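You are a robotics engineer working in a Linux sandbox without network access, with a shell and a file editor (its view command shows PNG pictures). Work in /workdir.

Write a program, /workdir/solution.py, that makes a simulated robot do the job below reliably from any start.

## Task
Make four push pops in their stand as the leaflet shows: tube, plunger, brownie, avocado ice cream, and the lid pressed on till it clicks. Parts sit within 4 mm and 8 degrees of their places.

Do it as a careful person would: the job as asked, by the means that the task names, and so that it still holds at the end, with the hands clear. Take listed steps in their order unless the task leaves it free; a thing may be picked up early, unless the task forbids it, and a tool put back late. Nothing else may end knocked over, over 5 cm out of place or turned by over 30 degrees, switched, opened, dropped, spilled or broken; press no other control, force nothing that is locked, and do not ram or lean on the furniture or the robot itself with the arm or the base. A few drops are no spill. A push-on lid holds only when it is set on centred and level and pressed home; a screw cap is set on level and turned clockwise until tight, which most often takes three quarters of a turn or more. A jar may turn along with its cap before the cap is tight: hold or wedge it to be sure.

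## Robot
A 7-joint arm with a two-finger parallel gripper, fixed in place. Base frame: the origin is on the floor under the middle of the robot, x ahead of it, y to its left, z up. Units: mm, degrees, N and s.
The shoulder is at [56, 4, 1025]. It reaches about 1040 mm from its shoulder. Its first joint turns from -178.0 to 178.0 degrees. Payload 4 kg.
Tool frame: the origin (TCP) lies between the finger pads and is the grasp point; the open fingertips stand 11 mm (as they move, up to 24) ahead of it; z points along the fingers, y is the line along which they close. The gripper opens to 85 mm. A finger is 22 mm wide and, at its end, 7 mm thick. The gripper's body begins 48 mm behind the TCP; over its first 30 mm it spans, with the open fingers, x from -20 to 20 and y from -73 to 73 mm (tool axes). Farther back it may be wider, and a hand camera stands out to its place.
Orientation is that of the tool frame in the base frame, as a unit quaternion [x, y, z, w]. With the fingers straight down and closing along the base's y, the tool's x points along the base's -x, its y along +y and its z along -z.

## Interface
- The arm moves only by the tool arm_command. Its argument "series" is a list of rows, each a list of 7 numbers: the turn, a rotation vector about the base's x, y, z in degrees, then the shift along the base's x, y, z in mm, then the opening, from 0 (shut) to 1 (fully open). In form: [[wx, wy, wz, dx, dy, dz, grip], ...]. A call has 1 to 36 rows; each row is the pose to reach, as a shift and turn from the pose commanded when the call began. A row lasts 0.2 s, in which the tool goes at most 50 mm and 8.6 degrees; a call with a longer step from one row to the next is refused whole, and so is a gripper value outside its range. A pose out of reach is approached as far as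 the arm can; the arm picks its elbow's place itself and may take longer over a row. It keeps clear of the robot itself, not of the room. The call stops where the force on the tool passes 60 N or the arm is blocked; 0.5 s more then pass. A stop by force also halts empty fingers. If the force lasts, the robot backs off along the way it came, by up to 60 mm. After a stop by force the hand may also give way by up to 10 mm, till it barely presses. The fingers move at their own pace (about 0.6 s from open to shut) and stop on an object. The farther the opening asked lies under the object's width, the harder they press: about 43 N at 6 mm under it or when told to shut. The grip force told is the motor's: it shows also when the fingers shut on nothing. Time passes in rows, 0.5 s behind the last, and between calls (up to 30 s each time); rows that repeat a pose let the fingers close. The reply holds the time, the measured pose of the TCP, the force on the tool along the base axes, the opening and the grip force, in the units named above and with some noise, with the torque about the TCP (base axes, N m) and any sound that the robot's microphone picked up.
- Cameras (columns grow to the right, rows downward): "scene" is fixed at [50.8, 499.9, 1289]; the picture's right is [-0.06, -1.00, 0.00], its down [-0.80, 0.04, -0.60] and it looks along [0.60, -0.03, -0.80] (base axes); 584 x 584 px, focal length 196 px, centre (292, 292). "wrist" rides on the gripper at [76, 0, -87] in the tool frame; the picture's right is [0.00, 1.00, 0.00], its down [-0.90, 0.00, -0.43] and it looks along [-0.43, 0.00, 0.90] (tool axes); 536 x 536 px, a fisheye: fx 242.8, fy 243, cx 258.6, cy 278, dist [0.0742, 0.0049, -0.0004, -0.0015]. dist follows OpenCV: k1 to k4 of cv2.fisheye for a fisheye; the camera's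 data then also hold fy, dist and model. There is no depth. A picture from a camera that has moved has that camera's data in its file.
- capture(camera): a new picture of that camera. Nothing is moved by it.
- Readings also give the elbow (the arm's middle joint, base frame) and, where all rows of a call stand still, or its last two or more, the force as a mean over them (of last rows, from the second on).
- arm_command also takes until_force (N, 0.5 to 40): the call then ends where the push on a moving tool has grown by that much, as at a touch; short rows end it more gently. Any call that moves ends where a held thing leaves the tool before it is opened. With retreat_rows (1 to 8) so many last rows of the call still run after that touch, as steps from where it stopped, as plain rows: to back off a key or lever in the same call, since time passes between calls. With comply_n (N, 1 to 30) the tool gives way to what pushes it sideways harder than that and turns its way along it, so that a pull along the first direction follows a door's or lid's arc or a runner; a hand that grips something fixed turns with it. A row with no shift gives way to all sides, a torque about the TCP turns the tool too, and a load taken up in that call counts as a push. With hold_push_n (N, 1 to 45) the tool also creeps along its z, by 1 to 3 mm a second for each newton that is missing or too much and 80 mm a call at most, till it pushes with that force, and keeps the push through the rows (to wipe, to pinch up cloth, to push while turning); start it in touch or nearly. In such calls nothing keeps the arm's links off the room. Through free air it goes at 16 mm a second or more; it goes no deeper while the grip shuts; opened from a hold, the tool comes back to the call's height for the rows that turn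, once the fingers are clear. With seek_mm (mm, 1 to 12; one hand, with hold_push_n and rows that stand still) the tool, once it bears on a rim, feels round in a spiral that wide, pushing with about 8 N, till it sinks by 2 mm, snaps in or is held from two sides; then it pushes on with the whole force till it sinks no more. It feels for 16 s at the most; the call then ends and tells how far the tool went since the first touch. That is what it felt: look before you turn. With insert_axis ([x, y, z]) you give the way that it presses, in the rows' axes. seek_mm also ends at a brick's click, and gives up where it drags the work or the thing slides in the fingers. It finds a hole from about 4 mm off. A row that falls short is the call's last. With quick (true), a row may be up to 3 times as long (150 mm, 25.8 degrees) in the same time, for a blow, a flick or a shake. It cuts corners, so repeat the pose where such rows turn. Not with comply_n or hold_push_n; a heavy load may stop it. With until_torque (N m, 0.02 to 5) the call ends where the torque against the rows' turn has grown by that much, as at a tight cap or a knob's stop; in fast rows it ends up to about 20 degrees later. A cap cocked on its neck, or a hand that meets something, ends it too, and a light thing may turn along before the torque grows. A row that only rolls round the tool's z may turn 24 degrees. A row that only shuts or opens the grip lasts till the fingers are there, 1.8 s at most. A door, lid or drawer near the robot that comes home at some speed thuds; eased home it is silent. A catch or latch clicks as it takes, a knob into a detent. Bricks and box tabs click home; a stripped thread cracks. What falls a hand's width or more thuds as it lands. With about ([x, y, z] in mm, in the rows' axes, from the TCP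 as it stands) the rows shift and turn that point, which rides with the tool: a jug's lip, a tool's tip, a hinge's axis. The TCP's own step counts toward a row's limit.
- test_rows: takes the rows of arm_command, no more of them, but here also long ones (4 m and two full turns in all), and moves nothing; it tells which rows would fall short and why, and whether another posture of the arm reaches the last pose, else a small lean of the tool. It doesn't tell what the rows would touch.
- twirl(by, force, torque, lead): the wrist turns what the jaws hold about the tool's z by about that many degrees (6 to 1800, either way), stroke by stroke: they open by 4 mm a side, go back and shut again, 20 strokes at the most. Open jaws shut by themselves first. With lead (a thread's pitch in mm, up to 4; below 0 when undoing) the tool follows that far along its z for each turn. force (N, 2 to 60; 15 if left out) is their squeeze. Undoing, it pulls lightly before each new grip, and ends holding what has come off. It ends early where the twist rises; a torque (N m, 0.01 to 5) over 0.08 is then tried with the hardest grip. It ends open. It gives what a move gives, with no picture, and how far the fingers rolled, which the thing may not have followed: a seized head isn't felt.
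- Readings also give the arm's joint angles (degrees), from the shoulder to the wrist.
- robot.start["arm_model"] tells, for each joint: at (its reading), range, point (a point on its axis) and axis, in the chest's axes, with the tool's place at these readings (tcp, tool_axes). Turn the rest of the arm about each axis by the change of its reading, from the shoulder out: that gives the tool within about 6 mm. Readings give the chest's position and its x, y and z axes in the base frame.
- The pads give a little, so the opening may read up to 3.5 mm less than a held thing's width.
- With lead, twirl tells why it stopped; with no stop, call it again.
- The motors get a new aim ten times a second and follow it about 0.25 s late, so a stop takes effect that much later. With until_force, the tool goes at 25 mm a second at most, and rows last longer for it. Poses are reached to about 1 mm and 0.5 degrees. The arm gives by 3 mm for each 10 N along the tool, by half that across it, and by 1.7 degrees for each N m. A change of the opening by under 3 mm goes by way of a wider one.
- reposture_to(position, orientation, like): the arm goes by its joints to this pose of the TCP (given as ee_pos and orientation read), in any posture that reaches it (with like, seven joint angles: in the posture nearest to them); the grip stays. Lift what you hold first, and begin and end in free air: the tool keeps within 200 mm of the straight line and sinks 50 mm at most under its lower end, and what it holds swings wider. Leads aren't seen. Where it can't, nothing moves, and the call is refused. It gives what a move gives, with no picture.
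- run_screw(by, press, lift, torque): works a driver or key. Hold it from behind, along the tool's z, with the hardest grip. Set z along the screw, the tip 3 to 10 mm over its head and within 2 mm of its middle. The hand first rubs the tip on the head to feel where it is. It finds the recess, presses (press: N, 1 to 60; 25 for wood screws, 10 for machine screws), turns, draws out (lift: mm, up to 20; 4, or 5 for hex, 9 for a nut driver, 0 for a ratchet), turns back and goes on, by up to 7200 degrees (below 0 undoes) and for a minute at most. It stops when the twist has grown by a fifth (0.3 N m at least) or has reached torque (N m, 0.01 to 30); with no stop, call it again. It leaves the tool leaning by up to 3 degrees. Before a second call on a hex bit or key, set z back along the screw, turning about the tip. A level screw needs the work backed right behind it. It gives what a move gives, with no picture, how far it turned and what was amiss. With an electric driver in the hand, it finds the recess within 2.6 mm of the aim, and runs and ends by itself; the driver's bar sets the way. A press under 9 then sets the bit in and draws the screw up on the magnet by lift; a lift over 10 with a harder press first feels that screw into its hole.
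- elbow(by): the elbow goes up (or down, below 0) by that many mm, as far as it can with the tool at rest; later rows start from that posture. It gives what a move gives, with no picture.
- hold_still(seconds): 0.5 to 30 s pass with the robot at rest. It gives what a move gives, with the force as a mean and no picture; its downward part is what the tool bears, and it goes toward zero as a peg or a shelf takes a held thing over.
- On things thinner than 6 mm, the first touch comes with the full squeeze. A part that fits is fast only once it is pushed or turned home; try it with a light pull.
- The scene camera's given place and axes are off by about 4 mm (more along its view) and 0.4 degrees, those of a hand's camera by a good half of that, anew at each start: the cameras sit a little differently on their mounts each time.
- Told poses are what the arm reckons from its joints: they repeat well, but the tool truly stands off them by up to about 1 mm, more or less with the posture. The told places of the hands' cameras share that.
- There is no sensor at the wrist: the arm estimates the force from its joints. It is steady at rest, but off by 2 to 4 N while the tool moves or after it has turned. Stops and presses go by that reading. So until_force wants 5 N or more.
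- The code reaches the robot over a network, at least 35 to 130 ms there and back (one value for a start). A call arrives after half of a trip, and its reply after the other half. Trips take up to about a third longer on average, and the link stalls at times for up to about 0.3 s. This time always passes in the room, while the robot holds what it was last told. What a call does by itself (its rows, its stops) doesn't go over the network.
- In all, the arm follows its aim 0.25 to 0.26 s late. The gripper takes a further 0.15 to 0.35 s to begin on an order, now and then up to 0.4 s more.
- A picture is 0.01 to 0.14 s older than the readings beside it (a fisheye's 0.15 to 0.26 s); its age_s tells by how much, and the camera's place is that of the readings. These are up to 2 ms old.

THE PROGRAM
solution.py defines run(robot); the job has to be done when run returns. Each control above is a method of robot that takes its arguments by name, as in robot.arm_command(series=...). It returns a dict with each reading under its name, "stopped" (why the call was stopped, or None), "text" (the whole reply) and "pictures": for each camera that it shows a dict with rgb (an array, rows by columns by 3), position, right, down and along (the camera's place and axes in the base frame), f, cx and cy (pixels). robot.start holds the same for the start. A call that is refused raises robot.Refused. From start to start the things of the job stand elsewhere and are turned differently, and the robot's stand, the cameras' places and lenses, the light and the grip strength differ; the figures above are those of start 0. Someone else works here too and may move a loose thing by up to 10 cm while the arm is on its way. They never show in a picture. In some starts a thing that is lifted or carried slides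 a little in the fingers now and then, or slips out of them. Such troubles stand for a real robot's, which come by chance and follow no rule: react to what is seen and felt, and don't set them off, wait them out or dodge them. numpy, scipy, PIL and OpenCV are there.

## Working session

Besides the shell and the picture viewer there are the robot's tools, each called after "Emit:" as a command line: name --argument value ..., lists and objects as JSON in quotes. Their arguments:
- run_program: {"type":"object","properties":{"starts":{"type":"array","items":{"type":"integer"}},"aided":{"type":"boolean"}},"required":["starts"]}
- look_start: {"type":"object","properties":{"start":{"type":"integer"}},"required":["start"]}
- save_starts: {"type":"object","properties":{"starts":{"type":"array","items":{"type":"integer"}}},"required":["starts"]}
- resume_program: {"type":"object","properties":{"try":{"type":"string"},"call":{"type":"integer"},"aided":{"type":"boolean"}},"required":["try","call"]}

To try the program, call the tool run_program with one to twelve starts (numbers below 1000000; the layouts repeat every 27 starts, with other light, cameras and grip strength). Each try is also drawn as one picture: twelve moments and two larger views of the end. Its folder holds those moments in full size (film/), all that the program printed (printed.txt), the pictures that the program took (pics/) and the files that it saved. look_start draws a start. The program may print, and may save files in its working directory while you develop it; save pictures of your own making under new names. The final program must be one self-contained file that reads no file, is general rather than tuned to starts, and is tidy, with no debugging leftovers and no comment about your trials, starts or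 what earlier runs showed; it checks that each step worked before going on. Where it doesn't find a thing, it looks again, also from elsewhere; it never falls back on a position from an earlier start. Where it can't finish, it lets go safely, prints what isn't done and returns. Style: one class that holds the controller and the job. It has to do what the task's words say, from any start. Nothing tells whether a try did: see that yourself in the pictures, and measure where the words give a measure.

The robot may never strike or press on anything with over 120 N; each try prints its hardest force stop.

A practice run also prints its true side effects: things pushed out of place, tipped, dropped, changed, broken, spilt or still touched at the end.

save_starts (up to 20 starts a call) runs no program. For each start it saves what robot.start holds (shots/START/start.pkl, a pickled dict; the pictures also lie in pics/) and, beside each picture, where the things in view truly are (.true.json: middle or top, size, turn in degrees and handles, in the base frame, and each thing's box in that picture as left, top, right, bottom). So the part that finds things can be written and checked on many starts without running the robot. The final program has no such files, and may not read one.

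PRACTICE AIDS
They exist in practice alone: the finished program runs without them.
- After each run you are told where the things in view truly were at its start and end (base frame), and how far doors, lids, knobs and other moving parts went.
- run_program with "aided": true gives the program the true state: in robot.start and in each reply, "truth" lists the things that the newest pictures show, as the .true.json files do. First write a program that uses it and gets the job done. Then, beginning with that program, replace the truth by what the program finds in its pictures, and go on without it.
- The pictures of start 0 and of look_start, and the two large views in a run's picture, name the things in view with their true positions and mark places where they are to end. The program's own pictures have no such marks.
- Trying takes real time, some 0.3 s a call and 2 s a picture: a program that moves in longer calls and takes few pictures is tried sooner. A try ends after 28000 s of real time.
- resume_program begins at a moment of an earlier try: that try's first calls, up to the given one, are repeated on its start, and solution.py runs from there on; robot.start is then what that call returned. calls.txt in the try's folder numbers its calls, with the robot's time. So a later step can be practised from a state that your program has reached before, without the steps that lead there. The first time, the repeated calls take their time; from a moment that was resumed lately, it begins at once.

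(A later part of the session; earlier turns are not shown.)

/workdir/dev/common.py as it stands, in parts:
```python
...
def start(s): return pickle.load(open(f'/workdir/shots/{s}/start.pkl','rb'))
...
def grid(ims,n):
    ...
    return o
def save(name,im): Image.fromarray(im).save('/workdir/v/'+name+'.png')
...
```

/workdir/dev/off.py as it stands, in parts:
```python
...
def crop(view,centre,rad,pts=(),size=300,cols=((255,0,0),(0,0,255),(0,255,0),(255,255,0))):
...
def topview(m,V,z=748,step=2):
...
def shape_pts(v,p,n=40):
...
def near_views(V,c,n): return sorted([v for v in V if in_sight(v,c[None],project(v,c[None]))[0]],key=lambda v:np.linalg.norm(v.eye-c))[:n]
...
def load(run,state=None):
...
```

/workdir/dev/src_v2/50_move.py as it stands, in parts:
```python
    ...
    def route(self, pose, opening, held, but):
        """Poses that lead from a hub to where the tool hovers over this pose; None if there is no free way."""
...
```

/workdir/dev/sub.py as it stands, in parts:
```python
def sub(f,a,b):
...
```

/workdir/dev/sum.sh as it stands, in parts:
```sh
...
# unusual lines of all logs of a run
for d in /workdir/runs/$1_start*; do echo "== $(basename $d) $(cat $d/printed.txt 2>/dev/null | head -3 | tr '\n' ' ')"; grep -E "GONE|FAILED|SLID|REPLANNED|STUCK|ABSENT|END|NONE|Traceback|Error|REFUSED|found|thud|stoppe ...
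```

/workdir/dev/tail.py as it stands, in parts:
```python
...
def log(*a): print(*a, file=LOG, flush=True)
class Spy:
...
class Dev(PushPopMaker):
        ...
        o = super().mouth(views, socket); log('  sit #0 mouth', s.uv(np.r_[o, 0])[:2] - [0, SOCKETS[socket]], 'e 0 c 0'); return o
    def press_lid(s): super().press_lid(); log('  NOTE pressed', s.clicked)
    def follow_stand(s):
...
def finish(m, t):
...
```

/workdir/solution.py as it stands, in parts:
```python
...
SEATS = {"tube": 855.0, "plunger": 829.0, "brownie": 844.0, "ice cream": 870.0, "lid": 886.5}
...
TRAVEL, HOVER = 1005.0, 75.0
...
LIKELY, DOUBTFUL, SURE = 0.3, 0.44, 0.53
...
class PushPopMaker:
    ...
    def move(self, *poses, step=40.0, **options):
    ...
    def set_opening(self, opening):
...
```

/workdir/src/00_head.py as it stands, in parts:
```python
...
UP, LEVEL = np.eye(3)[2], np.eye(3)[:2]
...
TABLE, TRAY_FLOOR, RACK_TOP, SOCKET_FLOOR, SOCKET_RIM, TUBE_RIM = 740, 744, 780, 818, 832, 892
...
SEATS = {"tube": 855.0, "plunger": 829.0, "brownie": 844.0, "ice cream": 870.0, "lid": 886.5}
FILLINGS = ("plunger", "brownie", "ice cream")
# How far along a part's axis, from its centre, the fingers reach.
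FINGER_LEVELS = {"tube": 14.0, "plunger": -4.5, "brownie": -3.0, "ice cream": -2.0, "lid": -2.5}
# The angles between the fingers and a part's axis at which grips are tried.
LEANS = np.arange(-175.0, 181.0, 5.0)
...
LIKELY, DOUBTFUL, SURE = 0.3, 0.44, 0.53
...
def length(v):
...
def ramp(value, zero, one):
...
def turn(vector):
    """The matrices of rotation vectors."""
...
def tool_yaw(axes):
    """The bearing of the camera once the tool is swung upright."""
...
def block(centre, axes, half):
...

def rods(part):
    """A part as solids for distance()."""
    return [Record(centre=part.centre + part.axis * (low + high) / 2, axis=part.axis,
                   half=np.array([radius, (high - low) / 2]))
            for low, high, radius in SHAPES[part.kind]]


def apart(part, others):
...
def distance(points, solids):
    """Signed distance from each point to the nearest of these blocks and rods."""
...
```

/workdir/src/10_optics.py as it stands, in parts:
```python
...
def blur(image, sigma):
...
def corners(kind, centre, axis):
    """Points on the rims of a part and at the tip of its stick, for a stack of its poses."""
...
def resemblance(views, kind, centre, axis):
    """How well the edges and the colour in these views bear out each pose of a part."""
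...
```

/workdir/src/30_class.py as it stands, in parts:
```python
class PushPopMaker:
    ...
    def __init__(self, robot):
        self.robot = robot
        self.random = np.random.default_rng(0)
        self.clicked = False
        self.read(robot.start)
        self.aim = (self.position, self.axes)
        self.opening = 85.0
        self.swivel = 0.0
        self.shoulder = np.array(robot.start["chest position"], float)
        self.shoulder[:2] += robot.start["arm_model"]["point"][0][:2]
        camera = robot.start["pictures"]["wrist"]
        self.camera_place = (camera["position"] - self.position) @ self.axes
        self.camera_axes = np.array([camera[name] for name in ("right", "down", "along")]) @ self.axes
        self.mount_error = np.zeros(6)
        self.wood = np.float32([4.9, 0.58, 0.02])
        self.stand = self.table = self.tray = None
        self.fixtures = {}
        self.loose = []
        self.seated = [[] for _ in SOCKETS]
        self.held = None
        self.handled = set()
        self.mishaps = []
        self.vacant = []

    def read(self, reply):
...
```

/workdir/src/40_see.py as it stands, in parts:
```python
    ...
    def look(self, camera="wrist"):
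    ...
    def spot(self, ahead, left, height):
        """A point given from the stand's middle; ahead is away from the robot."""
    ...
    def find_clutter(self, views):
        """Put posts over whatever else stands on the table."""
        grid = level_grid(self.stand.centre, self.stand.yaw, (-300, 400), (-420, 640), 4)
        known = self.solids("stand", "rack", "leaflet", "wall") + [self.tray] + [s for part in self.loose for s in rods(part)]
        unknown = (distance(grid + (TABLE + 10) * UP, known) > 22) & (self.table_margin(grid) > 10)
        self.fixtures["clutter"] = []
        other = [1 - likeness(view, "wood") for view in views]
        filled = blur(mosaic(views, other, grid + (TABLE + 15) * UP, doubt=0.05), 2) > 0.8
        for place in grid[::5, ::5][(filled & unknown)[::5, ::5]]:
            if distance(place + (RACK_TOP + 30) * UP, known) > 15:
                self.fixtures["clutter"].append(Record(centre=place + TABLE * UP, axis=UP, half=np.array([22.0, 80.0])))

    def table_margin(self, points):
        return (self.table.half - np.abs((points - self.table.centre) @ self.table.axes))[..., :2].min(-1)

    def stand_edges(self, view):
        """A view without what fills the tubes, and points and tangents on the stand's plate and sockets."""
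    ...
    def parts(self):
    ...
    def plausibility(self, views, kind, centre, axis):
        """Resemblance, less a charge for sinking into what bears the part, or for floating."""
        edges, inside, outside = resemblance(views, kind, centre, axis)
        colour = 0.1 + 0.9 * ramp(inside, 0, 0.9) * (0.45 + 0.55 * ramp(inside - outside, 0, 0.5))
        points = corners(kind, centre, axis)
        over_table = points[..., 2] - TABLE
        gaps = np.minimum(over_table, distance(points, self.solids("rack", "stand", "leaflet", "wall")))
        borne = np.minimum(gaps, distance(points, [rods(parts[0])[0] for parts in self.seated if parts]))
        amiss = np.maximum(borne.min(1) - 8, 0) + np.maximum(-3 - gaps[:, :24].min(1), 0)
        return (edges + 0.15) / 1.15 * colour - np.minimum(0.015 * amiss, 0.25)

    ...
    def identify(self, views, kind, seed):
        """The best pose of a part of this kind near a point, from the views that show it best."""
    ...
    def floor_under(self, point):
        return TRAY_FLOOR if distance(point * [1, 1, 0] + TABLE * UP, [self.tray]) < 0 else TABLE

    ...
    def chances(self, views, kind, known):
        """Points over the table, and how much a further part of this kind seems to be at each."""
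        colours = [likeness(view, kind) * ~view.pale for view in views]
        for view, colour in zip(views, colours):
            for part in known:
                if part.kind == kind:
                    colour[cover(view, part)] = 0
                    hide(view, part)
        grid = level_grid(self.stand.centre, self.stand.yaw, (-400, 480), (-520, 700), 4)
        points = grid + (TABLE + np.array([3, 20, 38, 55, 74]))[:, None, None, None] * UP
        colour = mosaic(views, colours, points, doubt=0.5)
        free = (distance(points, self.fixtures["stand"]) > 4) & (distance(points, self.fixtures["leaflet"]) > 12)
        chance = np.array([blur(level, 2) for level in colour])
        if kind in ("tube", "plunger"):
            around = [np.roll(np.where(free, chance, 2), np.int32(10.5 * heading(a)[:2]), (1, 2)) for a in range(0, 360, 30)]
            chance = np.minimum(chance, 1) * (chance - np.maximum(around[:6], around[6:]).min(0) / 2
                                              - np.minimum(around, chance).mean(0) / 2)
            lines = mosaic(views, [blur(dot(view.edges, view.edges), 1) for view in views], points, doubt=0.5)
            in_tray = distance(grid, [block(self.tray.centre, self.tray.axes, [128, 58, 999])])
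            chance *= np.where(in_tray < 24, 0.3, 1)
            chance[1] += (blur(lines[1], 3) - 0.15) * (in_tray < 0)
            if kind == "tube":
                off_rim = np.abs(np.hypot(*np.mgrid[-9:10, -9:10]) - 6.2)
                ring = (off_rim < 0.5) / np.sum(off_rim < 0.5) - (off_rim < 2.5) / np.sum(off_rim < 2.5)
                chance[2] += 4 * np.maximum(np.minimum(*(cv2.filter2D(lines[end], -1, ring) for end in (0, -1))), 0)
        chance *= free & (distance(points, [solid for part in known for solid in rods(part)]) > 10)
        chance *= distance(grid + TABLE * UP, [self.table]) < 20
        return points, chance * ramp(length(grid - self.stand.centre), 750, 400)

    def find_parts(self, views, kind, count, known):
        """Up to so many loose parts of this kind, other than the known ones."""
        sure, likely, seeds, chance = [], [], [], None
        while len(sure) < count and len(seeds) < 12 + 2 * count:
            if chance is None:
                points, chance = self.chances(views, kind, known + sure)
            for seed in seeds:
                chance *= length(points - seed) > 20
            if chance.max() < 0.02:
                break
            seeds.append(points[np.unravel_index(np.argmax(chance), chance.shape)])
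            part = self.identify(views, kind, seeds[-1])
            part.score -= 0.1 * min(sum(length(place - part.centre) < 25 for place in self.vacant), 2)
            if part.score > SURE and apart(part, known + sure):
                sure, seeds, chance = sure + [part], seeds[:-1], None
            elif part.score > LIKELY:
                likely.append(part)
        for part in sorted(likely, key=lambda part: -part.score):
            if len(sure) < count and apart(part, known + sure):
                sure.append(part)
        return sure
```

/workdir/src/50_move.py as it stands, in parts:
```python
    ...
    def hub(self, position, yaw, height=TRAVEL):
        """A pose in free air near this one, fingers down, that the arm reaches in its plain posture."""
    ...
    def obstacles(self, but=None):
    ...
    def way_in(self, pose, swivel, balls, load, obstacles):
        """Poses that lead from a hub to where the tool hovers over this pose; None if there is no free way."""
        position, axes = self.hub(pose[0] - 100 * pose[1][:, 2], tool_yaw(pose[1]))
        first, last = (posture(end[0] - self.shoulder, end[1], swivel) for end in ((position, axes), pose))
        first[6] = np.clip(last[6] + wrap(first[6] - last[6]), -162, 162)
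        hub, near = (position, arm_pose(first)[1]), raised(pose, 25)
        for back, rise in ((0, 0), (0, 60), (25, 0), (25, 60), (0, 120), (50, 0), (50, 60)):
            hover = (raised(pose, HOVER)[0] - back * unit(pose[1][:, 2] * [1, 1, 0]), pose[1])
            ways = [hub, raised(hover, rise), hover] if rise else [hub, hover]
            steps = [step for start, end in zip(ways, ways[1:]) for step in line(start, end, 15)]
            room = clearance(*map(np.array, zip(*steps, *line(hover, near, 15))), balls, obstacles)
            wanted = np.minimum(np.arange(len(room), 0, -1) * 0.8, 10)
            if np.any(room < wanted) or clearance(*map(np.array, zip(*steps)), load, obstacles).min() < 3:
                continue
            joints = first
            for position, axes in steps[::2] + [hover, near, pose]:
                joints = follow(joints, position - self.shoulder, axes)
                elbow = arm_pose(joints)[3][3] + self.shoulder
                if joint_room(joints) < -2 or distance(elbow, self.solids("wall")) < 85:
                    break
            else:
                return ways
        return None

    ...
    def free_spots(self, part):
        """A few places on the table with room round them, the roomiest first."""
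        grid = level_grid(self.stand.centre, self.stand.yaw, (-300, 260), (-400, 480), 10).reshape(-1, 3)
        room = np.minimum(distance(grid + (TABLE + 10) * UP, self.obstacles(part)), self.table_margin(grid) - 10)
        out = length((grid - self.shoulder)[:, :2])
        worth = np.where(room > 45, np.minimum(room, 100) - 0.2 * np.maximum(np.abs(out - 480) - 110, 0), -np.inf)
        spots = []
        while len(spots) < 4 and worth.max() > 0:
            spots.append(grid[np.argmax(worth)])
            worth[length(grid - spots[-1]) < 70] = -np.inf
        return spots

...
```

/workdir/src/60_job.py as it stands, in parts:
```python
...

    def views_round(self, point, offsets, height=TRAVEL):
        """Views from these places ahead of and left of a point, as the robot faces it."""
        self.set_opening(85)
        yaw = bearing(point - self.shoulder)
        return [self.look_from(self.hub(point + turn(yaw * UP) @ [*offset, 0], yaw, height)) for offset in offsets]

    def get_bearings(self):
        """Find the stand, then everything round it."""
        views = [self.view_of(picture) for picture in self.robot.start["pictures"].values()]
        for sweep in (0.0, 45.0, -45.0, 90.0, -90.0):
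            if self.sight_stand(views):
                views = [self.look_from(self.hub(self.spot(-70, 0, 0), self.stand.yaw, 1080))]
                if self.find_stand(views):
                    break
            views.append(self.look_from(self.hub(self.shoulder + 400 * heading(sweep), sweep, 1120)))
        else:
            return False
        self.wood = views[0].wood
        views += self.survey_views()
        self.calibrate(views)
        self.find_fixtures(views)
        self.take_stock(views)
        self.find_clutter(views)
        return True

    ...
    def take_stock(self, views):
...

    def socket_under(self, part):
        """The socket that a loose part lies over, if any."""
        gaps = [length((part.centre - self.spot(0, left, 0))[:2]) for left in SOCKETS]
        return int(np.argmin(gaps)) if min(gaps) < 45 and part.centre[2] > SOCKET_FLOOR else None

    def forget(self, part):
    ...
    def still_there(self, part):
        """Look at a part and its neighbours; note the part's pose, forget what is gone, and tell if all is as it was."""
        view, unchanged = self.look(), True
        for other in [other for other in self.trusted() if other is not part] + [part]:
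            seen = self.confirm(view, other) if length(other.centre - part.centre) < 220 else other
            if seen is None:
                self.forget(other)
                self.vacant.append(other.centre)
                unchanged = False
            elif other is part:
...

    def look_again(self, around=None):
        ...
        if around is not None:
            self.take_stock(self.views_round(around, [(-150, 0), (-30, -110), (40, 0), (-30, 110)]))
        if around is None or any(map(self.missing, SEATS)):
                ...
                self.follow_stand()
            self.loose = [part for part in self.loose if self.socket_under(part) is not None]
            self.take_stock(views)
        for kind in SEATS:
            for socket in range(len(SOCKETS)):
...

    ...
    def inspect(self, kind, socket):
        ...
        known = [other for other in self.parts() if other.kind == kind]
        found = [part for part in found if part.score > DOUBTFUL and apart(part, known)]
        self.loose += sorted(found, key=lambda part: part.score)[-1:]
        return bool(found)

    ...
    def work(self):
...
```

```bash
cd /workdir; cp -r src dev/src_v3; cat > /tmp/e.py <<'E'
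import sys; sys.path.insert(0,'dev')
from sub import *
f='src/40_see.py'
sub(f,'''        colour = 0.1 + 0.9 * ramp(inside, 0, 0.9) * (0.45 + 0.55 * ramp(inside - outside, 0, 0.5))
        points = corners(kind, centre, axis)
''','''        points, contrast = corners(kind, centre, axis), ramp(inside - outside, 0, 0.5)
        if kind in PALE:
            contrast[self.tray_margin(centre) > -10] *= 0.5
            contrast[self.tray_margin(points[:, :24]).min(1) > 2] = 0.8
        colour = 0.1 + 0.9 * ramp(inside, 0, 0.9) * (0.45 + 0.55 * contrast)
''')
sub(f,'''        return TRAY_FLOOR if distance(point * [1, 1, 0] + TABLE * UP, [self.tray]) < 0 else TABLE''',
'''        return TRAY_FLOOR if margin(point, self.tray) > 0 else TABLE''')
sub(f,'''    def table_margin(self, points):
        return (self.table.half - np.abs((points - self.table.centre) @ self.table.axes))[..., :2].min(-1)

''','')
sub(f,'''        if kind in ("tube", "plunger"):
            around''','''        if kind in PALE:
            around''')
sub(f,'''            in_tray = distance(grid, [block(self.tray.centre, self.tray.axes, [128, 58, 999])])
            chance *= np.where(in_tray < 24, 0.3, 1)
            chance[1] += (blur(lines[1], 3) - 0.15) * (in_tray < 0)
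''','''            chance *= np.where(margin(grid, self.tray) > -8, 0.3, 1)
            chance[1] += 2 * (blur(lines[1], 3) - 0.15) * (margin(grid, self.tray) > 22)
''')
sub(f,'chance *= distance(grid + TABLE * UP, [self.table]) < 20','chance *= margin(grid, self.table) > -20')
s=open(f).read().replace('self.tray_margin(centre)','margin(centre, self.tray)').replace('self.tray_margin(points[:, :24])','margin(points[:, :24], self.tray)').replace('self.table_margin(grid)','margin(grid, self.table)'); open(f,'w').write(s)
f='src/00_head.py'
sub(f,'FILLINGS = ("plunger", "brownie", "ice cream")\n','FILLINGS = ("plunger", "brownie", "ice cream")\n# The parts whose colour does not set them off from the tray.\nPALE = ("tube", "plunger")\n')
sub(f,'''def rods(part):''','''def margin(points, slab):
    """How far within the outline of a level block each point lies, seen from above."""
    return (slab.half - np.abs((points - slab.centre) @ slab.axes))[..., :2].min(-1)


def rods(part):''')
f='src/50_move.py'
sub(f,'''np.minimum(distance(grid + (TABLE + 10) * UP, self.obstacles(part)), self.table_margin(grid) - 10)''','''np.min([distance(grid + (TABLE + 10) * UP, self.obstacles(part)), margin(grid, self.table) - 10,
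                       -margin(grid, self.tray)], 0)''')
sub(f,'''        position, axes = self.hub(pose[0] - 100 * pose[1][:, 2], tool_yaw(pose[1]))
''','''        position = pose[0] - 100 * pose[1][:, 2]
        inward = self.table.axes[:, 0]
        position += max(0, 110 - self.table.half[0] - (position - self.table.centre) @ inward) * inward
        position, axes = self.hub(position, tool_yaw(pose[1]))
''')
f='src/60_job.py'
sub(f,'''        found = [part for part in found if part.score > DOUBTFUL and apart(part, known)]
''','''        tubes = [rods(parts[0])[0] for parts in self.seated if parts]
        found = [part for part in found if part.score > DOUBTFUL and apart(part, known)
                 and distance(part.centre + 14 * UP, tubes) > -4]
''')
E
python /tmp/e.py && ./build.sh && cd dev && export OMP_NUM_THREADS=1 && python t41.py && (python t37.py 017_start7 017_start8 017_start13 017_start15 017_start16 > /tmp/a.txt & python t37.py 017_start17 017_start18 017_start19 017_start20 017_start21 > /tmp/b.txt; wait; cat /tmp/a.txt /tmp/b.txt)
```

```text
[(array([-245.,  -19.,  752.]), 74), (array([ -1., -38., 797.]), 0), (array([ -39., -279.,  756.]), 74), (array([   0., -114.,  797.]), 0)] [ -53. -281.  740.]
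[ -69. -280.  766.] [-0.96  0.03  0.28] 0.5537977104607843 [0.56 1.13 1.12]
[([-212.0, -248.0, 743.0], 0.33), ([16.0, -228.0, 778.0], 0.18), ([72.0, -292.0, 743.0], 0.17), ([12.0, -232.0, 795.0], 0.16), ([72.0, -284.0, 778.0], 0.14), ([68.0, -256.0, 743.0], 0.14), ([-180.0, -236.0, 778.0], 0.13), ([80.0, -300.0, 743.0], 0.12), ([-184.0, -280.0, 760.0], 0.12), ([44.0, -240.0, 814.0], 0.11)]
at true 0.23402024805545807
017_start7 min [0.63, 0.58, 0.73, 0.71, 0.73] n 20 20 false 0 []
017_start8 min [0.64, 0.57, 0.7, 0.71, 0.71] n 20 20 false 0 []
017_start13 min [0.65, 0.58, 0.68, 0.72, 0.65] n 20 26 false 0.41 []
017_start15 min [0.65, 0.59, 0.66, 0.69, 0.74] n 20 20 false 0 []
017_start16 min [0.62, 0.61, 0.73, 0.74, 0.71] n 20 20 false 0 []
017_start17 min [0.64, 0.41, 0.7, 0.7, 0.74] n 20 41 false 0.38 [('plunger', np.float64(0.41))]
017_start18 min [0.66, 0.59, 0.68, 0.71, 0.74] n 20 20 false 0 []
017_start19 min [0.62, 0.6, 0.69, 0.72, 0.72] n 20 20 false 0 []
017_start20 min [0.67, 0.59, 0.65, 0.72, 0.73] n 20 21 false 0.18 []
017_start21 min [0.63, 0.58, 0.74, 0.69, 0.72] n 20 20 false 0 []
```

```bash
cd /workdir/dev; export OMP_NUM_THREADS=1; head -3 ../runs/017_start17/log.txt; cat > t42.py <<'E'
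from off import *
m,view,nos=load('017_start17',39); V=[view(n) for n in nos if n<=39]; old=m.loose
uv=lambda p:((p-m.stand.centre)@turn(m.stand.yaw*UP)).round(0)
print(uv(m.tray.centre))
for p in old:
    if p.kind=='plunger': s=p.score; q=m.identify(V,'plunger',p.centre); print(uv(p.centre),p.axis,s,q.score,uv(q.centre),margin(p.centre,m.tray))
known=[p for p in old if p.kind not in PALE]
pts,ch=m.chances(V,'plunger',known)
print([round(float(ch[length(pts-p.centre)<20].max()),2) for p in old if p.kind=='plunger'])
save('a',topview(m,V))
E
python t42.py
```

```text
STOCK #39 13 missing [0, 1, 0, 0, 0] min score 0.39
    found plunger [187.4 529.4 769.1] tilt 104 sc 0.39 
PLAN #39 tube [ 74.5 215.5 777. ] -> 0 cost 0.0 lean -0.0 w 50+14 tilt 0 7s
[ -46. -280.  740.]
[-202. -150.  762.] [ 0.86 -0.4   0.31] 0.6483907277472944 0.643534669647623 [-202. -150.  762.] -48.35280217299311
[-105.   56.  762.] [0.61 0.75 0.27] 0.5986967552623248 0.5987136207426313 [-105.   56.  762.] -254.68475536532281
[122. -69. 762.] [ 0.53 -0.8   0.27] 0.6073108517686948 0.6078146569168107 [122. -69. 762.] -132.22876101425658
[187. 529. 769.] [-0.34 -0.91 -0.24] 0.39383058643660024 0.3997399390379458 [189. 532. 767.] -730.9152290957225
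[0.73, 0.48, 0.35, 0.19]
```

View /workdir/v/a.png

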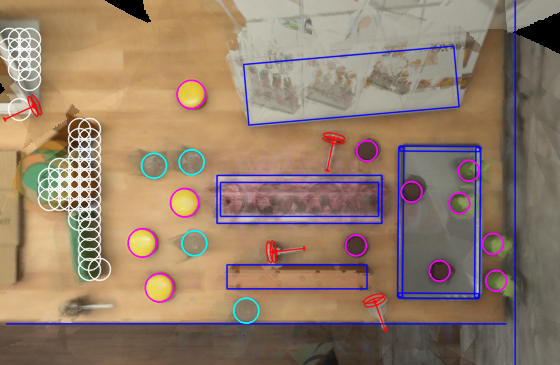

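```bash
cd /workdir/dev; export OMP_NUM_THREADS=1; grep -A2 STOCK ../runs/017_start17/log.txt | grep -E "found|STOCK"| head; cat > t42.py <<'E'
from off import *
m,view,nos=load('017_start17',39); V=[view(n) for n in nos if n<=39]; old=m.loose
uv=lambda p:((p-m.stand.centre)@turn(m.stand.yaw*UP)).round(0)
c=m.spot(-218,450,762)
q=m.identify(V,'plunger',c); print(uv(q.centre),q.axis,q.score,resemblance(near_views(V,c,5),'plunger',q.centre[None],q.axis[None]).ravel())
known=[p for p in old if p.kind not in PALE]
pts,ch=m.chances(V,'plunger',known)
print(round(float(ch[length(pts-q.centre)<20].max()),2))
W=near_views(V,c,5)
save('a',grid([crop(v,c,90,[],220) for v in W]+[crop(v,c,90,[shape_pts(v,q)],220) for v in W],5))
E
python t42.py
```

```text
STOCK #39 13 missing [0, 1, 0, 0, 0] min score 0.39
    found plunger [187.4 529.4 769.1] tilt 104 sc 0.39 
STOCK #261 4 missing [0, 0, 0, 0, 0] min score 0.56
    found plunger [-110.9  210.7  761.7] tilt 73 sc 0.65 p[ 21.9 -22.6 752. ]/74
    found plunger [-213.4  440.4  761.7] tilt 73 sc 0.56 p[  0.6 -29.5 753. ]/74
STOCK #379 4 missing [0, 0, 0, 0, 0] min score 0.66
    found plunger [-109.3  208.   761.8] tilt 74 sc 0.66 p[ 21.7 -21.3 752. ]/74
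[-213.  440.  762.] [0.69 0.67 0.27] 0.38859506666513205 [0.42 0.69 0.03]
0.23
```

View /workdir/v/a.png

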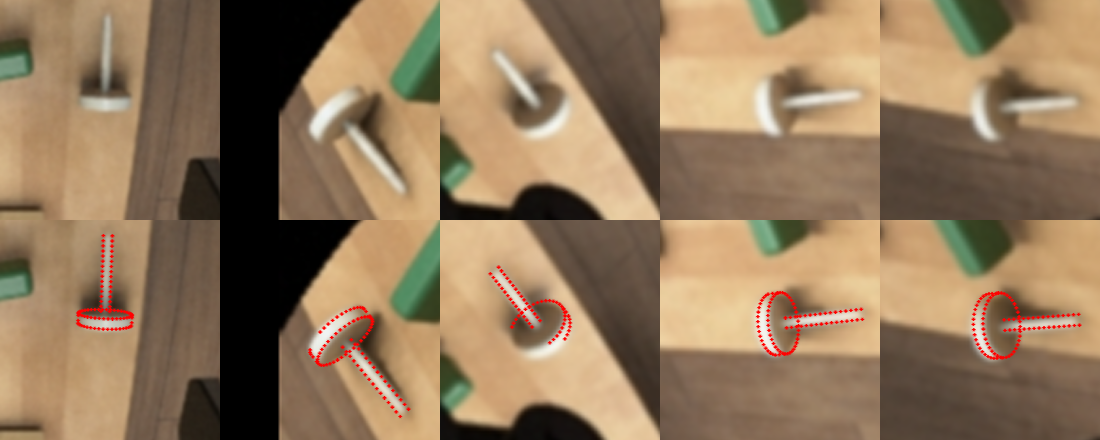

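```bash
cd /workdir; cat > /tmp/e.py <<'E'
import sys; sys.path.insert(0,'dev')
from sub import *
f='src/60_job.py'
sub(f,'''    def views_round(self, point, offsets, height=TRAVEL):''','''    def views_round(self, point, offsets=((-150, 0), (-30, -110), (40, 0), (-30, 110)), height=TRAVEL):''')
sub(f,'self.views_round(around, [(-150, 0), (-30, -110), (40, 0), (-30, 110)])','self.views_round(around)')
sub(f,'''        self.take_stock(views)
        self.find_clutter(views)''','''        self.take_full_stock(views)
        self.find_clutter(views)''')
sub(f,'''            self.loose = [part for part in self.loose if self.socket_under(part) is not None]
            self.take_stock(views)
''','''            self.take_full_stock(views)
''')
sub(f,'''    def socket_under(self, part):''','''    def take_full_stock(self, views):
        """Find all parts on the table anew; an unclear one gets a close look, and then counts for less if still so."""
        on_stand = self.loose = [part for part in self.loose if self.socket_under(part) is not None]
        self.take_stock(views)
        for _ in range(4):
            unclear = [part for part in self.loose if part.score < SURE and apart(part, self.phantoms + on_stand)]
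            if not unclear:
                break
            self.forget(unclear[0])
            self.take_stock(self.views_round(unclear[0].centre))
            if apart(unclear[0], [part for part in self.loose if part.score > SURE]):
                self.phantoms.append(unclear[0])
            self.take_stock(views)

    def socket_under(self, part):''')
sub(f,'self.vacant.append(other.centre)','self.phantoms.append(other)')
sub('src/30_class.py','self.vacant','self.phantoms')
sub('src/40_see.py','''min(sum(length(place - part.centre) < 25 for place in self.vacant), 2)''','''min(sum(other.kind == kind and not apart(part, [other]) for other in self.phantoms), 2)''')
E
python /tmp/e.py; sed -i 's/def press_lid(s): super().press_lid()/def press_lid(s, p): super().press_lid(p)/' dev/tail.py
cat > dev/exp5.py <<'E'

# practice only: let go of carried parts at random places, to exercise the recovery
class Chaos(Dev):
    def bring_over(s, put):
        if s.dice.random() < CHANCE[put.part.kind] and s.drops < 9:
            s.drops += 1; a, b = s.aim, put.route[0]; f = np.clip(s.dice.uniform(-0.3, 1), 0, 1)
            s.move(s.hub(a[0] + f * (b[0] - a[0]), tool_yaw(a[1])))
            keep = s.opening; s.set_opening(put.width + 8); s.set_opening(keep); s.width = keep; s.look()
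            name = {'ice cream': 'avocado'}.get(put.part.kind, put.part.kind)
            new = [t for t in s.robot.truth if name in t['name'] and all(np.linalg.norm(t['centre'] - p.centre + 32 * p.axis * (p.kind == 'plunger')) > 12 for p in s.parts() if p.kind == put.part.kind)]
            log('  DROP #%d' % s.robot.n, put.part.kind, 'at', s.uv(s.position)[:2].round(), '->', ' '.join('%s/%d' % (s.uv(np.array(t['centre'])).round(), t['tilt']) for t in new))
            return None
        return super().bring_over(put)
CHANCE = dict.fromkeys(SEATS, 0.3)
def run(robot):
    m = Chaos(Spy(robot)); t = time.time(); m.dice = np.random.default_rng(int(robot.start['pictures']['wrist']['rgb'].sum())); m.drops = 0
    try: m.work()
    except Exception: log(traceback.format_exc()); print('CRASH')
    finish(m, t)
E
./build.sh dev/tail.py dev/exp5.py; sed -i 's/GONE|FAILED/DROP|GONE|FAILED/' dev/sum.sh; python -c "import ast;ast.parse(open('solution.py').read())"
```

```text
(no output)
```

Emit:
run_program --starts '[23,24,25,26,9,11,17,18]' --aided true

```text
start 23: the program ran to its end; ended at 1367 s after 884 calls; force stops 0; side effects: none; picture: runs/018_start23/film.png
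truly, at the start (base frame, mm): push pop stand middle [420.0, -184.0, 786.0], turned -89.0 degrees; push pop tube middle [224.0, -4.0, 777.0], turned 45.0 degrees; plunger middle [226.0, -94.0, 752.0], turned -75.0 degrees; brownie round middle [266.0, -500.0, 755.0], turned -154.0 degrees; avocado ice cream round middle [613.0, -477.0, 755.0], turned 53.0 degrees; push pop tube middle [311.0, -5.0, 777.0], turned -33.0 degrees; plunger middle [261.0, -239.0, 776.0], turned 47.0 degrees; brownie round middle [353.0, -444.0, 755.0], turned -90.0 degrees; avocado ice cream round middle [335.0, -590.0, 755.0], turned 162.0 degrees; push pop tube middle [413.0, 35.0, 777.0], turned -80.0 degrees; plunger middle [520.0, -349.0, 752.0], turned -91.0 degrees; brownie round middle [525.0, -263.0, 751.0], turned -107.0 degrees; avocado ice cream round middle [242.0, -589.0, 755.0], turned -97.0 degrees; push pop tube middle [519.0, -8.0, 777.0], turned -100.0 degrees; plunger middle [326.0, -325.0, 753.0], turned -5.0 degrees; brownie round middle [501.0, -444.0, 755.0], turned -90.0 degrees
truly, at the end (base frame, mm): push pop stand middle [420.0, -184.0, 786.0], turned -89.0 degrees; push pop tube middle [419.0, -147.0, 855.0], turned -82.0 degrees; plunger middle [418.0, -146.0, 797.0], turned 146.0 degrees; brownie round middle [325.0, -306.0, 751.0], turned 111.0 degrees; avocado ice cream round middle [613.0, -477.0, 755.0], turned 53.0 degrees; push pop tube middle [417.0, -70.0, 855.0], turned -168.0 degrees; brownie round middle [324.0, -179.0, 761.0], turned -98.0 degrees; avocado ice cream round middle [335.0, -590.0, 755.0], turned 162.0 degrees; push pop tube middle [422.0, -222.0, 855.0], turned -89.0 degrees; plunger middle [421.0, -221.0, 797.0], turned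 121.0 degrees; avocado ice cream round middle [242.0, -589.0, 755.0], turned -97.0 degrees; plunger middle [418.0, -71.0, 797.0], turned -34.0 degrees; brownie round middle [330.0, -225.0, 761.0], turned -101.0 degrees; push pop lid middle [240.0, 83.0, 749.0], turned -78.0 degrees; push pop lid middle [338.0, 108.0, 749.0], turned -89.0 degrees; push pop lid middle [493.0, 84.0, 749.0], turned -99.0 degrees
Not done: push pop 2 lacks its brownie, ice cream, lid.
Not done: push pop 3 lacks its brownie, ice cream, lid.
Not done: push pop 4 lacks its brownie, ice cream, lid.

start 24: the program ran to its end; ended at 2349 s after 1754 calls; force stops 0; side effects: pop plunger0 on the floor; picture: runs/018_start24/film.png
truly, at the start (base frame, mm): push pop stand middle [378.0, 378.0, 786.0], turned -45.0 degrees; push pop tube middle [80.0, 400.0, 777.0], turned 168.0 degrees; plunger middle [213.0, 407.0, 752.0], turned 143.0 degrees; brownie round middle [371.0, 120.0, 751.0], turned -48.0 degrees; avocado ice cream round middle [483.0, 417.0, 755.0], turned 168.0 degrees; push pop tube middle [168.0, 478.0, 777.0], turned 174.0 degrees; plunger middle [134.0, 317.0, 752.0], turned -36.0 degrees; brownie round middle [530.0, 188.0, 755.0], turned 13.0 degrees; avocado ice cream round middle [463.0, 147.0, 759.0], turned 80.0 degrees; push pop tube middle [237.0, 557.0, 777.0], turned 42.0 degrees; plunger middle [254.0, 229.0, 770.0], turned 153.0 degrees; brownie round middle [412.0, 222.0, 751.0], turned 49.0 degrees; avocado ice cream round middle [598.0, 274.0, 759.0], turned -163.0 degrees; push pop tube middle [385.0, 525.0, 777.0], turned -129.0 degrees; plunger middle [346.0, 191.0, 780.0], turned -45.0 degrees; brownie round middle [653.0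, 106.0, 751.0], turned 1.0 degrees
truly, at the end (base frame, mm): push pop stand middle [378.0, 378.0, 786.0], turned -45.0 degrees; push pop tube middle [298.0, 460.0, 855.0], turned -177.0 degrees; brownie round middle [298.0, 460.0, 844.0], turned -148.0 degrees; avocado ice cream round middle [298.0, 461.0, 870.0], turned 166.0 degrees; push pop tube middle [352.0, 405.0, 855.0], turned 147.0 degrees; plunger middle [298.0, 459.0, 797.0], turned 122.0 degrees; avocado ice cream round middle [463.0, 147.0, 759.0], turned 80.0 degrees; push pop tube middle [406.0, 352.0, 855.0], turned -33.0 degrees; plunger middle [266.0, 415.0, 760.0], turned 32.0 degrees; brownie round middle [412.0, 222.0, 751.0], turned 49.0 degrees; avocado ice cream round middle [598.0, 274.0, 759.0], turned -163.0 degrees; push pop tube middle [459.0, 297.0, 855.0], turned -128.0 degrees; brownie round middle [653.0, 106.0, 751.0], turned 1.0 degrees; push pop lid middle [298.0, 460.0, 890.0], turned 15.0 degrees; push pop lid middle [459.0, 297.0, 890.0], turned -163.0 degrees; push pop lid middle [239.0, 526.0, 749.0], turned -55.0 degrees
Not done: push pop 2 lacks its plunger, brownie, ice cream, lid.
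Not done: push pop 3 lacks its plunger, brownie, ice cream, lid.

start 25: the program ran to its end; ended at 1602 s after 1158 calls; force stops 0; side effects: pop plunger0 on the floor; picture: runs/018_start25/film.png
truly, at the start (base frame, mm): push pop stand middle [467.0, 152.0, 786.0], turned -91.0 degrees; push pop tube middle [302.0, 371.0, 777.0], turned 160.0 degrees; plunger middle [293.0, 17.0, 753.0], turned -122.0 degrees; brownie round middle [257.0, -78.0, 751.0], turned -139.0 degrees; avocado ice cream round middle [317.0, -161.0, 759.0], turned -176.0 degrees; push pop tube middle [399.0, 367.0, 777.0], turned -102.0 degrees; plunger middle [363.0, 203.0, 780.0], turned -88.0 degrees; brownie round middle [306.0, -245.0, 751.0], turned 105.0 degrees; avocado ice cream round middle [549.0, -81.0, 759.0], turned 9.0 degrees; push pop tube middle [577.0, 307.0, 777.0], turned -80.0 degrees; plunger middle [574.0, 142.0, 753.0], turned 80.0 degrees; brownie round middle [586.0, 19.0, 751.0], turned 126.0 degrees; push pop tube middle [588.0, 379.0, 777.0], turned -97.0 degrees; plunger middle [240.0, 184.0, 747.0], turned 122.0 degrees; brownie round middle [465.0, -163.0, 755.0], turned -17.0 degrees; avocado ice cream round middle [410.0, -76.0, 759.0], turned -175.0 degrees
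truly, at the end (base frame, mm): push pop stand middle [467.0, 152.0, 786.0], turned -91.0 degrees; push pop tube middle [468.0, 190.0, 855.0], turned -10.0 degrees; brownie round middle [470.0, 265.0, 844.0], turned 109.0 degrees; avocado ice cream round middle [469.0, 266.0, 870.0], turned 56.0 degrees; push pop tube middle [469.0, 266.0, 855.0], turned -65.0 degrees; brownie round middle [306.0, -245.0, 751.0], turned 105.0 degrees; avocado ice cream round middle [549.0, -81.0, 759.0], turned 9.0 degrees; push pop tube middle [466.0, 39.0, 855.0], turned -80.0 degrees; brownie round middle [466.0, 39.0, 844.0], turned 122.0 degrees; push pop tube middle [467.0, 114.0, 855.0], turned -96.0 degrees; plunger middle [470.0, 265.0, 797.0], turned 123.0 degrees; brownie round middle [468.0, 113.0, 844.0], turned -34.0 degrees; avocado ice cream round middle [467.0, 114.0, 870.0], turned -37.0 degrees; push pop lid middle [466.0, 39.0, 890.0], turned -30.0 degrees; push pop lid middle [467.0, 114.0, 890.0], turned 179.0 degrees; push pop lid middle [469.0, 266.0, 890.0], turned -89.0 degrees
Not done: push pop 3 lacks its plunger, brownie, ice cream, lid.

start 26: the program ran to its end; ended at 1573 s after 1112 calls; force stops 0; side effects: none; picture: runs/018_start26/film.png
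truly, at the start (base frame, mm): push pop stand middle [520.0, 308.0, 786.0], turned -45.0 degrees; push pop tube middle [260.0, 331.0, 777.0], turned -71.0 degrees; plunger middle [424.0, 286.0, 752.0], turned -58.0 degrees; brownie round middle [582.0, 25.0, 755.0], turned -45.0 degrees; avocado ice cream round middle [568.0, -58.0, 755.0], turned 40.0 degrees; push pop tube middle [461.0, 701.0, 777.0], turned -44.0 degrees; plunger middle [383.0, 117.0, 753.0], turned -102.0 degrees; brownie round middle [711.0, 148.0, 755.0], turned 10.0 degrees; avocado ice cream round middle [688.0, 23.0, 759.0], turned -45.0 degrees; push pop tube middle [525.0, 442.0, 777.0], turned -137.0 degrees; plunger middle [458.0, 45.0, 752.0], turned -115.0 degrees; brownie round middle [888.0, 200.0, 751.0], turned -110.0 degrees; avocado ice cream round middle [760.0, 0.0, 755.0], turned 52.0 degrees; push pop tube middle [578.0, 390.0, 777.0], turned -20.0 degrees; plunger middle [567.0, 141.0, 752.0], turned -125.0 degrees; brownie round middle [535.0, 75.0, 751.0], turned 162.0 degrees
truly, at the end (base frame, mm): push pop stand middle [520.0, 308.0, 786.0], turned -45.0 degrees; push pop tube middle [491.0, 186.0, 765.0], turned 45.0 degrees; plunger middle [424.0, 286.0, 752.0], turned -58.0 degrees; brownie round middle [601.0, 227.0, 844.0], turned 172.0 degrees; avocado ice cream round middle [554.0, 158.0, 761.0], turned 141.0 degrees; push pop tube middle [600.0, 227.0, 855.0], turned -21.0 degrees; brownie round middle [547.0, 280.0, 844.0], turned 110.0 degrees; avocado ice cream round middle [547.0, 281.0, 870.0], turned 66.0 degrees; push pop tube middle [439.0, 388.0, 855.0], turned -142.0 degrees; plunger middle [547.0, 280.0, 797.0], turned 117.0 degrees; brownie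 round middle [888.0, 200.0, 751.0], turned -110.0 degrees; push pop tube middle [547.0, 281.0, 855.0], turned 23.0 degrees; avocado ice cream round middle [600.0, 227.0, 870.0], turned 159.0 degrees; push pop lid middle [547.0, 281.0, 890.0], turned 21.0 degrees; push pop lid middle [236.0, 468.0, 749.0], turned -45.0 degrees; push pop lid middle [439.0, 388.0, 890.0], turned -172.0 degrees
Not done: push pop 3 lacks its tube, plunger, brownie, ice cream, lid.

start 9: the program ran to its end; ended at 2222 s after 1499 calls; force stops 0; side effects: none; picture: runs/018_start9/film.png
truly, at the start (base frame, mm): push pop stand middle [449.0, 378.0, 786.0], turned -45.0 degrees; push pop tube middle [139.0, 405.0, 777.0], turned 47.0 degrees; plunger middle [210.0, 311.0, 753.0], turned -148.0 degrees; brownie round middle [719.0, 185.0, 755.0], turned -147.0 degrees; avocado ice cream round middle [500.0, 80.0, 759.0], turned -97.0 degrees; push pop tube middle [215.0, 465.0, 777.0], turned -74.0 degrees; plunger middle [317.0, 366.0, 753.0], turned 68.0 degrees; brownie round middle [278.0, 238.0, 751.0], turned -72.0 degrees; avocado ice cream round middle [663.0, 106.0, 759.0], turned -139.0 degrees; push pop tube middle [276.0, 535.0, 777.0], turned -19.0 degrees; plunger middle [404.0, 143.0, 753.0], turned 90.0 degrees; brownie round middle [569.0, 138.0, 755.0], turned 87.0 degrees; avocado ice cream round middle [627.0, 1.0, 755.0], turned -113.0 degrees; push pop tube middle [330.0, 591.0, 777.0], turned -38.0 degrees; plunger middle [457.0, 230.0, 753.0], turned -137.0 degrees; brownie round middle [500.0, 485.0, 751.0], turned -6.0 degrees
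truly, at the end (base frame, mm): push pop stand middle [449.0, 378.0, 786.0], turned -45.0 degrees; push pop tube middle [239.0, 540.0, 766.0], turned -12.0 degrees; plunger middle [250.0, 597.0, 763.0], turned 165.0 degrees; avocado ice cream round middle [529.0, 297.0, 870.0], turned 114.0 degrees; push pop tube middle [476.0, 351.0, 855.0], turned -118.0 degrees; brownie round middle [241.0, 550.0, 765.0], turned 25.0 degrees; avocado ice cream round middle [475.0, 350.0, 870.0], turned -96.0 degrees; push pop tube middle [529.0, 297.0, 855.0], turned -19.0 degrees; plunger middle [529.0, 297.0, 797.0], turned 94.0 degrees; avocado ice cream round middle [236.0, 524.0, 766.0], turned 171.0 degrees; brownie round middle [530.0, 297.0, 844.0], turned -10.0 degrees; push pop lid middle [232.0, 505.0, 768.0], turned -9.0 degrees; push pop lid middle [180.0, 465.0, 749.0], turned -18.0 degrees; push pop lid middle [422.0, 405.0, 890.0], turned 130.0 degrees; push pop lid middle [529.0, 297.0, 890.0], turned 129.0 degrees; plunger rack middle [339.0, 269.0, 760.0], turned -45.0 degrees
Not done: push pop 2 lacks its lid.

start 11: the program ran to its end; ended at 2141 s after 1528 calls; force stops 0; side effects: pop plunger0 on the floor; picture: runs/018_start11/film.png
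truly, at the start (base frame, mm): push pop stand middle [414.0, 343.0, 786.0], turned -45.0 degrees; push pop tube middle [110.0, 356.0, 777.0], turned 1.0 degrees; plunger middle [348.0, 109.0, 752.0], turned -25.0 degrees; brownie round middle [425.0, 15.0, 751.0], turned 100.0 degrees; avocado ice cream round middle [491.0, -77.0, 755.0], turned 104.0 degrees; push pop tube middle [191.0, 446.0, 777.0], turned 89.0 degrees; plunger middle [289.0, 180.0, 752.0], turned -103.0 degrees; brownie round middle [528.0, 112.0, 755.0], turned -45.0 degrees; avocado ice cream round middle [536.0, 35.0, 759.0], turned -145.0 degrees; push pop tube middle [282.0, 524.0, 777.0], turned -54.0 degrees; plunger middle [462.0, 164.0, 753.0], turned -148.0 degrees; brownie round middle [716.0, 298.0, 751.0], turned -4.0 degrees; avocado ice cream round middle [611.0, 106.0, 759.0], turned -22.0 degrees; push pop tube middle [348.0, 708.0, 777.0], turned 40.0 degrees; plunger middle [363.0, 228.0, 753.0], turned -143.0 degrees; brownie round middle [577.0, 324.0, 751.0], turned -116.0 degrees
truly, at the end (base frame, mm): push pop stand middle [414.0, 343.0, 786.0], turned -45.0 degrees; push pop tube middle [387.0, 369.0, 855.0], turned 1.0 degrees; brownie round middle [495.0, 263.0, 844.0], turned 105.0 degrees; avocado ice cream round middle [491.0, -77.0, 755.0], turned 104.0 degrees; push pop tube middle [495.0, 263.0, 855.0], turned 89.0 degrees; plunger middle [495.0, 262.0, 797.0], turned 168.0 degrees; avocado ice cream round middle [494.0, 263.0, 870.0], turned -148.0 degrees; push pop tube middle [441.0, 316.0, 855.0], turned -129.0 degrees; plunger middle [76.0, 498.0, 776.0], turned 177.0 degrees; brownie round middle [716.0, 298.0, 751.0], turned -4.0 degrees; brownie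 round middle [502.0, 449.0, 759.0], turned -13.0 degrees; avocado ice cream round middle [668.0, 161.0, 759.0], turned 158.0 degrees; push pop lid middle [333.0, 423.0, 890.0], turned -97.0 degrees; push pop lid middle [130.0, 503.0, 749.0], turned -45.0 degrees; push pop lid middle [195.0, 559.0, 749.0], turned -44.0 degrees; push pop lid middle [495.0, 263.0, 890.0], turned 71.0 degrees
Not done: push pop 2 lacks its plunger, brownie, ice cream, lid.
Not done: push pop 3 lacks its plunger, brownie, ice cream, lid.

start 17: the program ran to its end; ended at 2365 s after 1593 calls; force stops 0; side effects: pop plunger1 on the floor; picture: runs/018_start17/film.png
truly, at the start (base frame, mm): push pop stand middle [449.0, -378.0, 786.0], turned -135.0 degrees; push pop tube middle [367.0, -146.0, 777.0], turned -138.0 degrees; plunger middle [589.0, 63.0, 753.0], turned 135.0 degrees; brownie round middle [150.0, -475.0, 755.0], turned 159.0 degrees; avocado ice cream round middle [112.0, -589.0, 755.0], turned -112.0 degrees; push pop tube middle [536.0, -168.0, 777.0], turned -128.0 degrees; plunger middle [395.0, -288.0, 752.0], turned 138.0 degrees; brownie round middle [304.0, -393.0, 751.0], turned 142.0 degrees; avocado ice cream round middle [55.0, -541.0, 755.0], turned 51.0 degrees; push pop tube middle [654.0, -278.0, 777.0], turned 78.0 degrees; plunger middle [173.0, -329.0, 751.0], turned 69.0 degrees; brownie round middle [422.0, -543.0, 751.0], turned -119.0 degrees; avocado ice cream round middle [217.0, -599.0, 759.0], turned -135.0 degrees; push pop tube middle [702.0, -220.0, 777.0], turned -44.0 degrees; plunger middle [470.0, -488.0, 752.0], turned 37.0 degrees; brownie round middle [301.0, -547.0, 755.0], turned 14.0 degrees
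truly, at the end (base frame, mm): push pop stand middle [449.0, -378.0, 786.0], turned -135.0 degrees; push pop tube middle [476.0, -352.0, 855.0], turned -138.0 degrees; plunger middle [422.0, -405.0, 797.0], turned 134.0 degrees; brownie round middle [367.0, -459.0, 844.0], turned 47.0 degrees; push pop tube middle [368.0, -459.0, 855.0], turned -128.0 degrees; avocado ice cream round middle [55.0, -541.0, 755.0], turned 51.0 degrees; push pop tube middle [421.0, -405.0, 855.0], turned 47.0 degrees; brownie round middle [421.0, -404.0, 844.0], turned 19.0 degrees; avocado ice cream round middle [367.0, -459.0, 870.0], turned -158.0 degrees; push pop tube middle [529.0, -298.0, 855.0], turned 136.0 degrees; brownie round middle [301.0, -547.0, 755.0], turned 14.0 degrees; avocado ice cream round middle [422.0, -406.0, 870.0], turned 132.0 degrees; push pop lid middle [368.0, -459.0, 890.0], turned 32.0 degrees; push pop lid middle [529.0, -298.0, 890.0], turned -7.0 degrees; push pop lid middle [750.0, -374.0, 749.0], turned 7.0 degrees; push pop lid middle [421.0, -405.0, 890.0], turned 98.0 degrees
Not done: push pop 3 lacks its plunger, brownie, ice cream, lid.

start 18: the program ran to its end; ended at 5204 s after 3729 calls; force stops 0; side effects: pop plunger0 on the floor; pop plunger1 on the floor; picture: runs/018_start18/film.png
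truly, at the start (base frame, mm): push pop stand middle [455.0, -101.0, 786.0], turned -91.0 degrees; push pop tube middle [253.0, 91.0, 777.0], turned 4.0 degrees; plunger middle [210.0, -114.0, 752.0], turned -173.0 degrees; brownie round middle [217.0, -484.0, 751.0], turned -126.0 degrees; avocado ice cream round middle [358.0, -257.0, 755.0], turned 88.0 degrees; push pop tube middle [329.0, 87.0, 777.0], turned -105.0 degrees; plunger middle [328.0, 2.0, 752.0], turned -92.0 degrees; brownie round middle [211.0, -310.0, 751.0], turned -116.0 degrees; avocado ice cream round middle [690.0, -378.0, 755.0], turned -163.0 degrees; push pop tube middle [430.0, 116.0, 777.0], turned -110.0 degrees; plunger middle [356.0, -109.0, 753.0], turned -176.0 degrees; brownie round middle [289.0, -350.0, 755.0], turned 88.0 degrees; avocado ice cream round middle [477.0, -366.0, 759.0], turned -90.0 degrees; push pop tube middle [520.0, 137.0, 777.0], turned -70.0 degrees; plunger middle [242.0, -195.0, 770.0], turned -161.0 degrees; brownie round middle [594.0, -426.0, 751.0], turned 82.0 degrees
truly, at the end (base frame, mm): push pop stand middle [455.0, -101.0, 786.0], turned -91.0 degrees; push pop tube middle [457.0, -62.0, 855.0], turned 133.0 degrees; plunger middle [102.0, 238.0, 36.0], turned -174.0 degrees; brownie round middle [217.0, -484.0, 751.0], turned -126.0 degrees; avocado ice cream round middle [358.0, -257.0, 755.0], turned 89.0 degrees; push pop tube middle [445.0, 14.0, 853.0], turned 50.0 degrees; brownie round middle [211.0, -310.0, 751.0], turned -116.0 degrees; avocado ice cream round middle [690.0, -378.0, 755.0], turned -163.0 degrees; push pop tube middle [453.0, -215.0, 855.0], turned 62.0 degrees; plunger middle [456.0, -62.0, 866.0], turned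 153.0 degrees; brownie round middle [289.0, -350.0, 755.0], turned 88.0 degrees; avocado ice cream round middle [453.0, -215.0, 870.0], turned -91.0 degrees; push pop tube middle [447.0, -149.0, 853.0], turned -71.0 degrees; brownie round middle [454.0, -215.0, 844.0], turned 71.0 degrees; avocado ice cream round middle [210.0, -401.0, 755.0], turned 64.0 degrees; push pop lid middle [247.0, 190.0, 749.0], turned -111.0 degrees
Not done: push pop 2 lacks its tube, plunger, brownie, ice cream, lid.
Not done: push pop 3 lacks its plunger, brownie, ice cream, lid.
Not done: push pop 4 lacks its tube, plunger, brownie, ice cream, lid.
```

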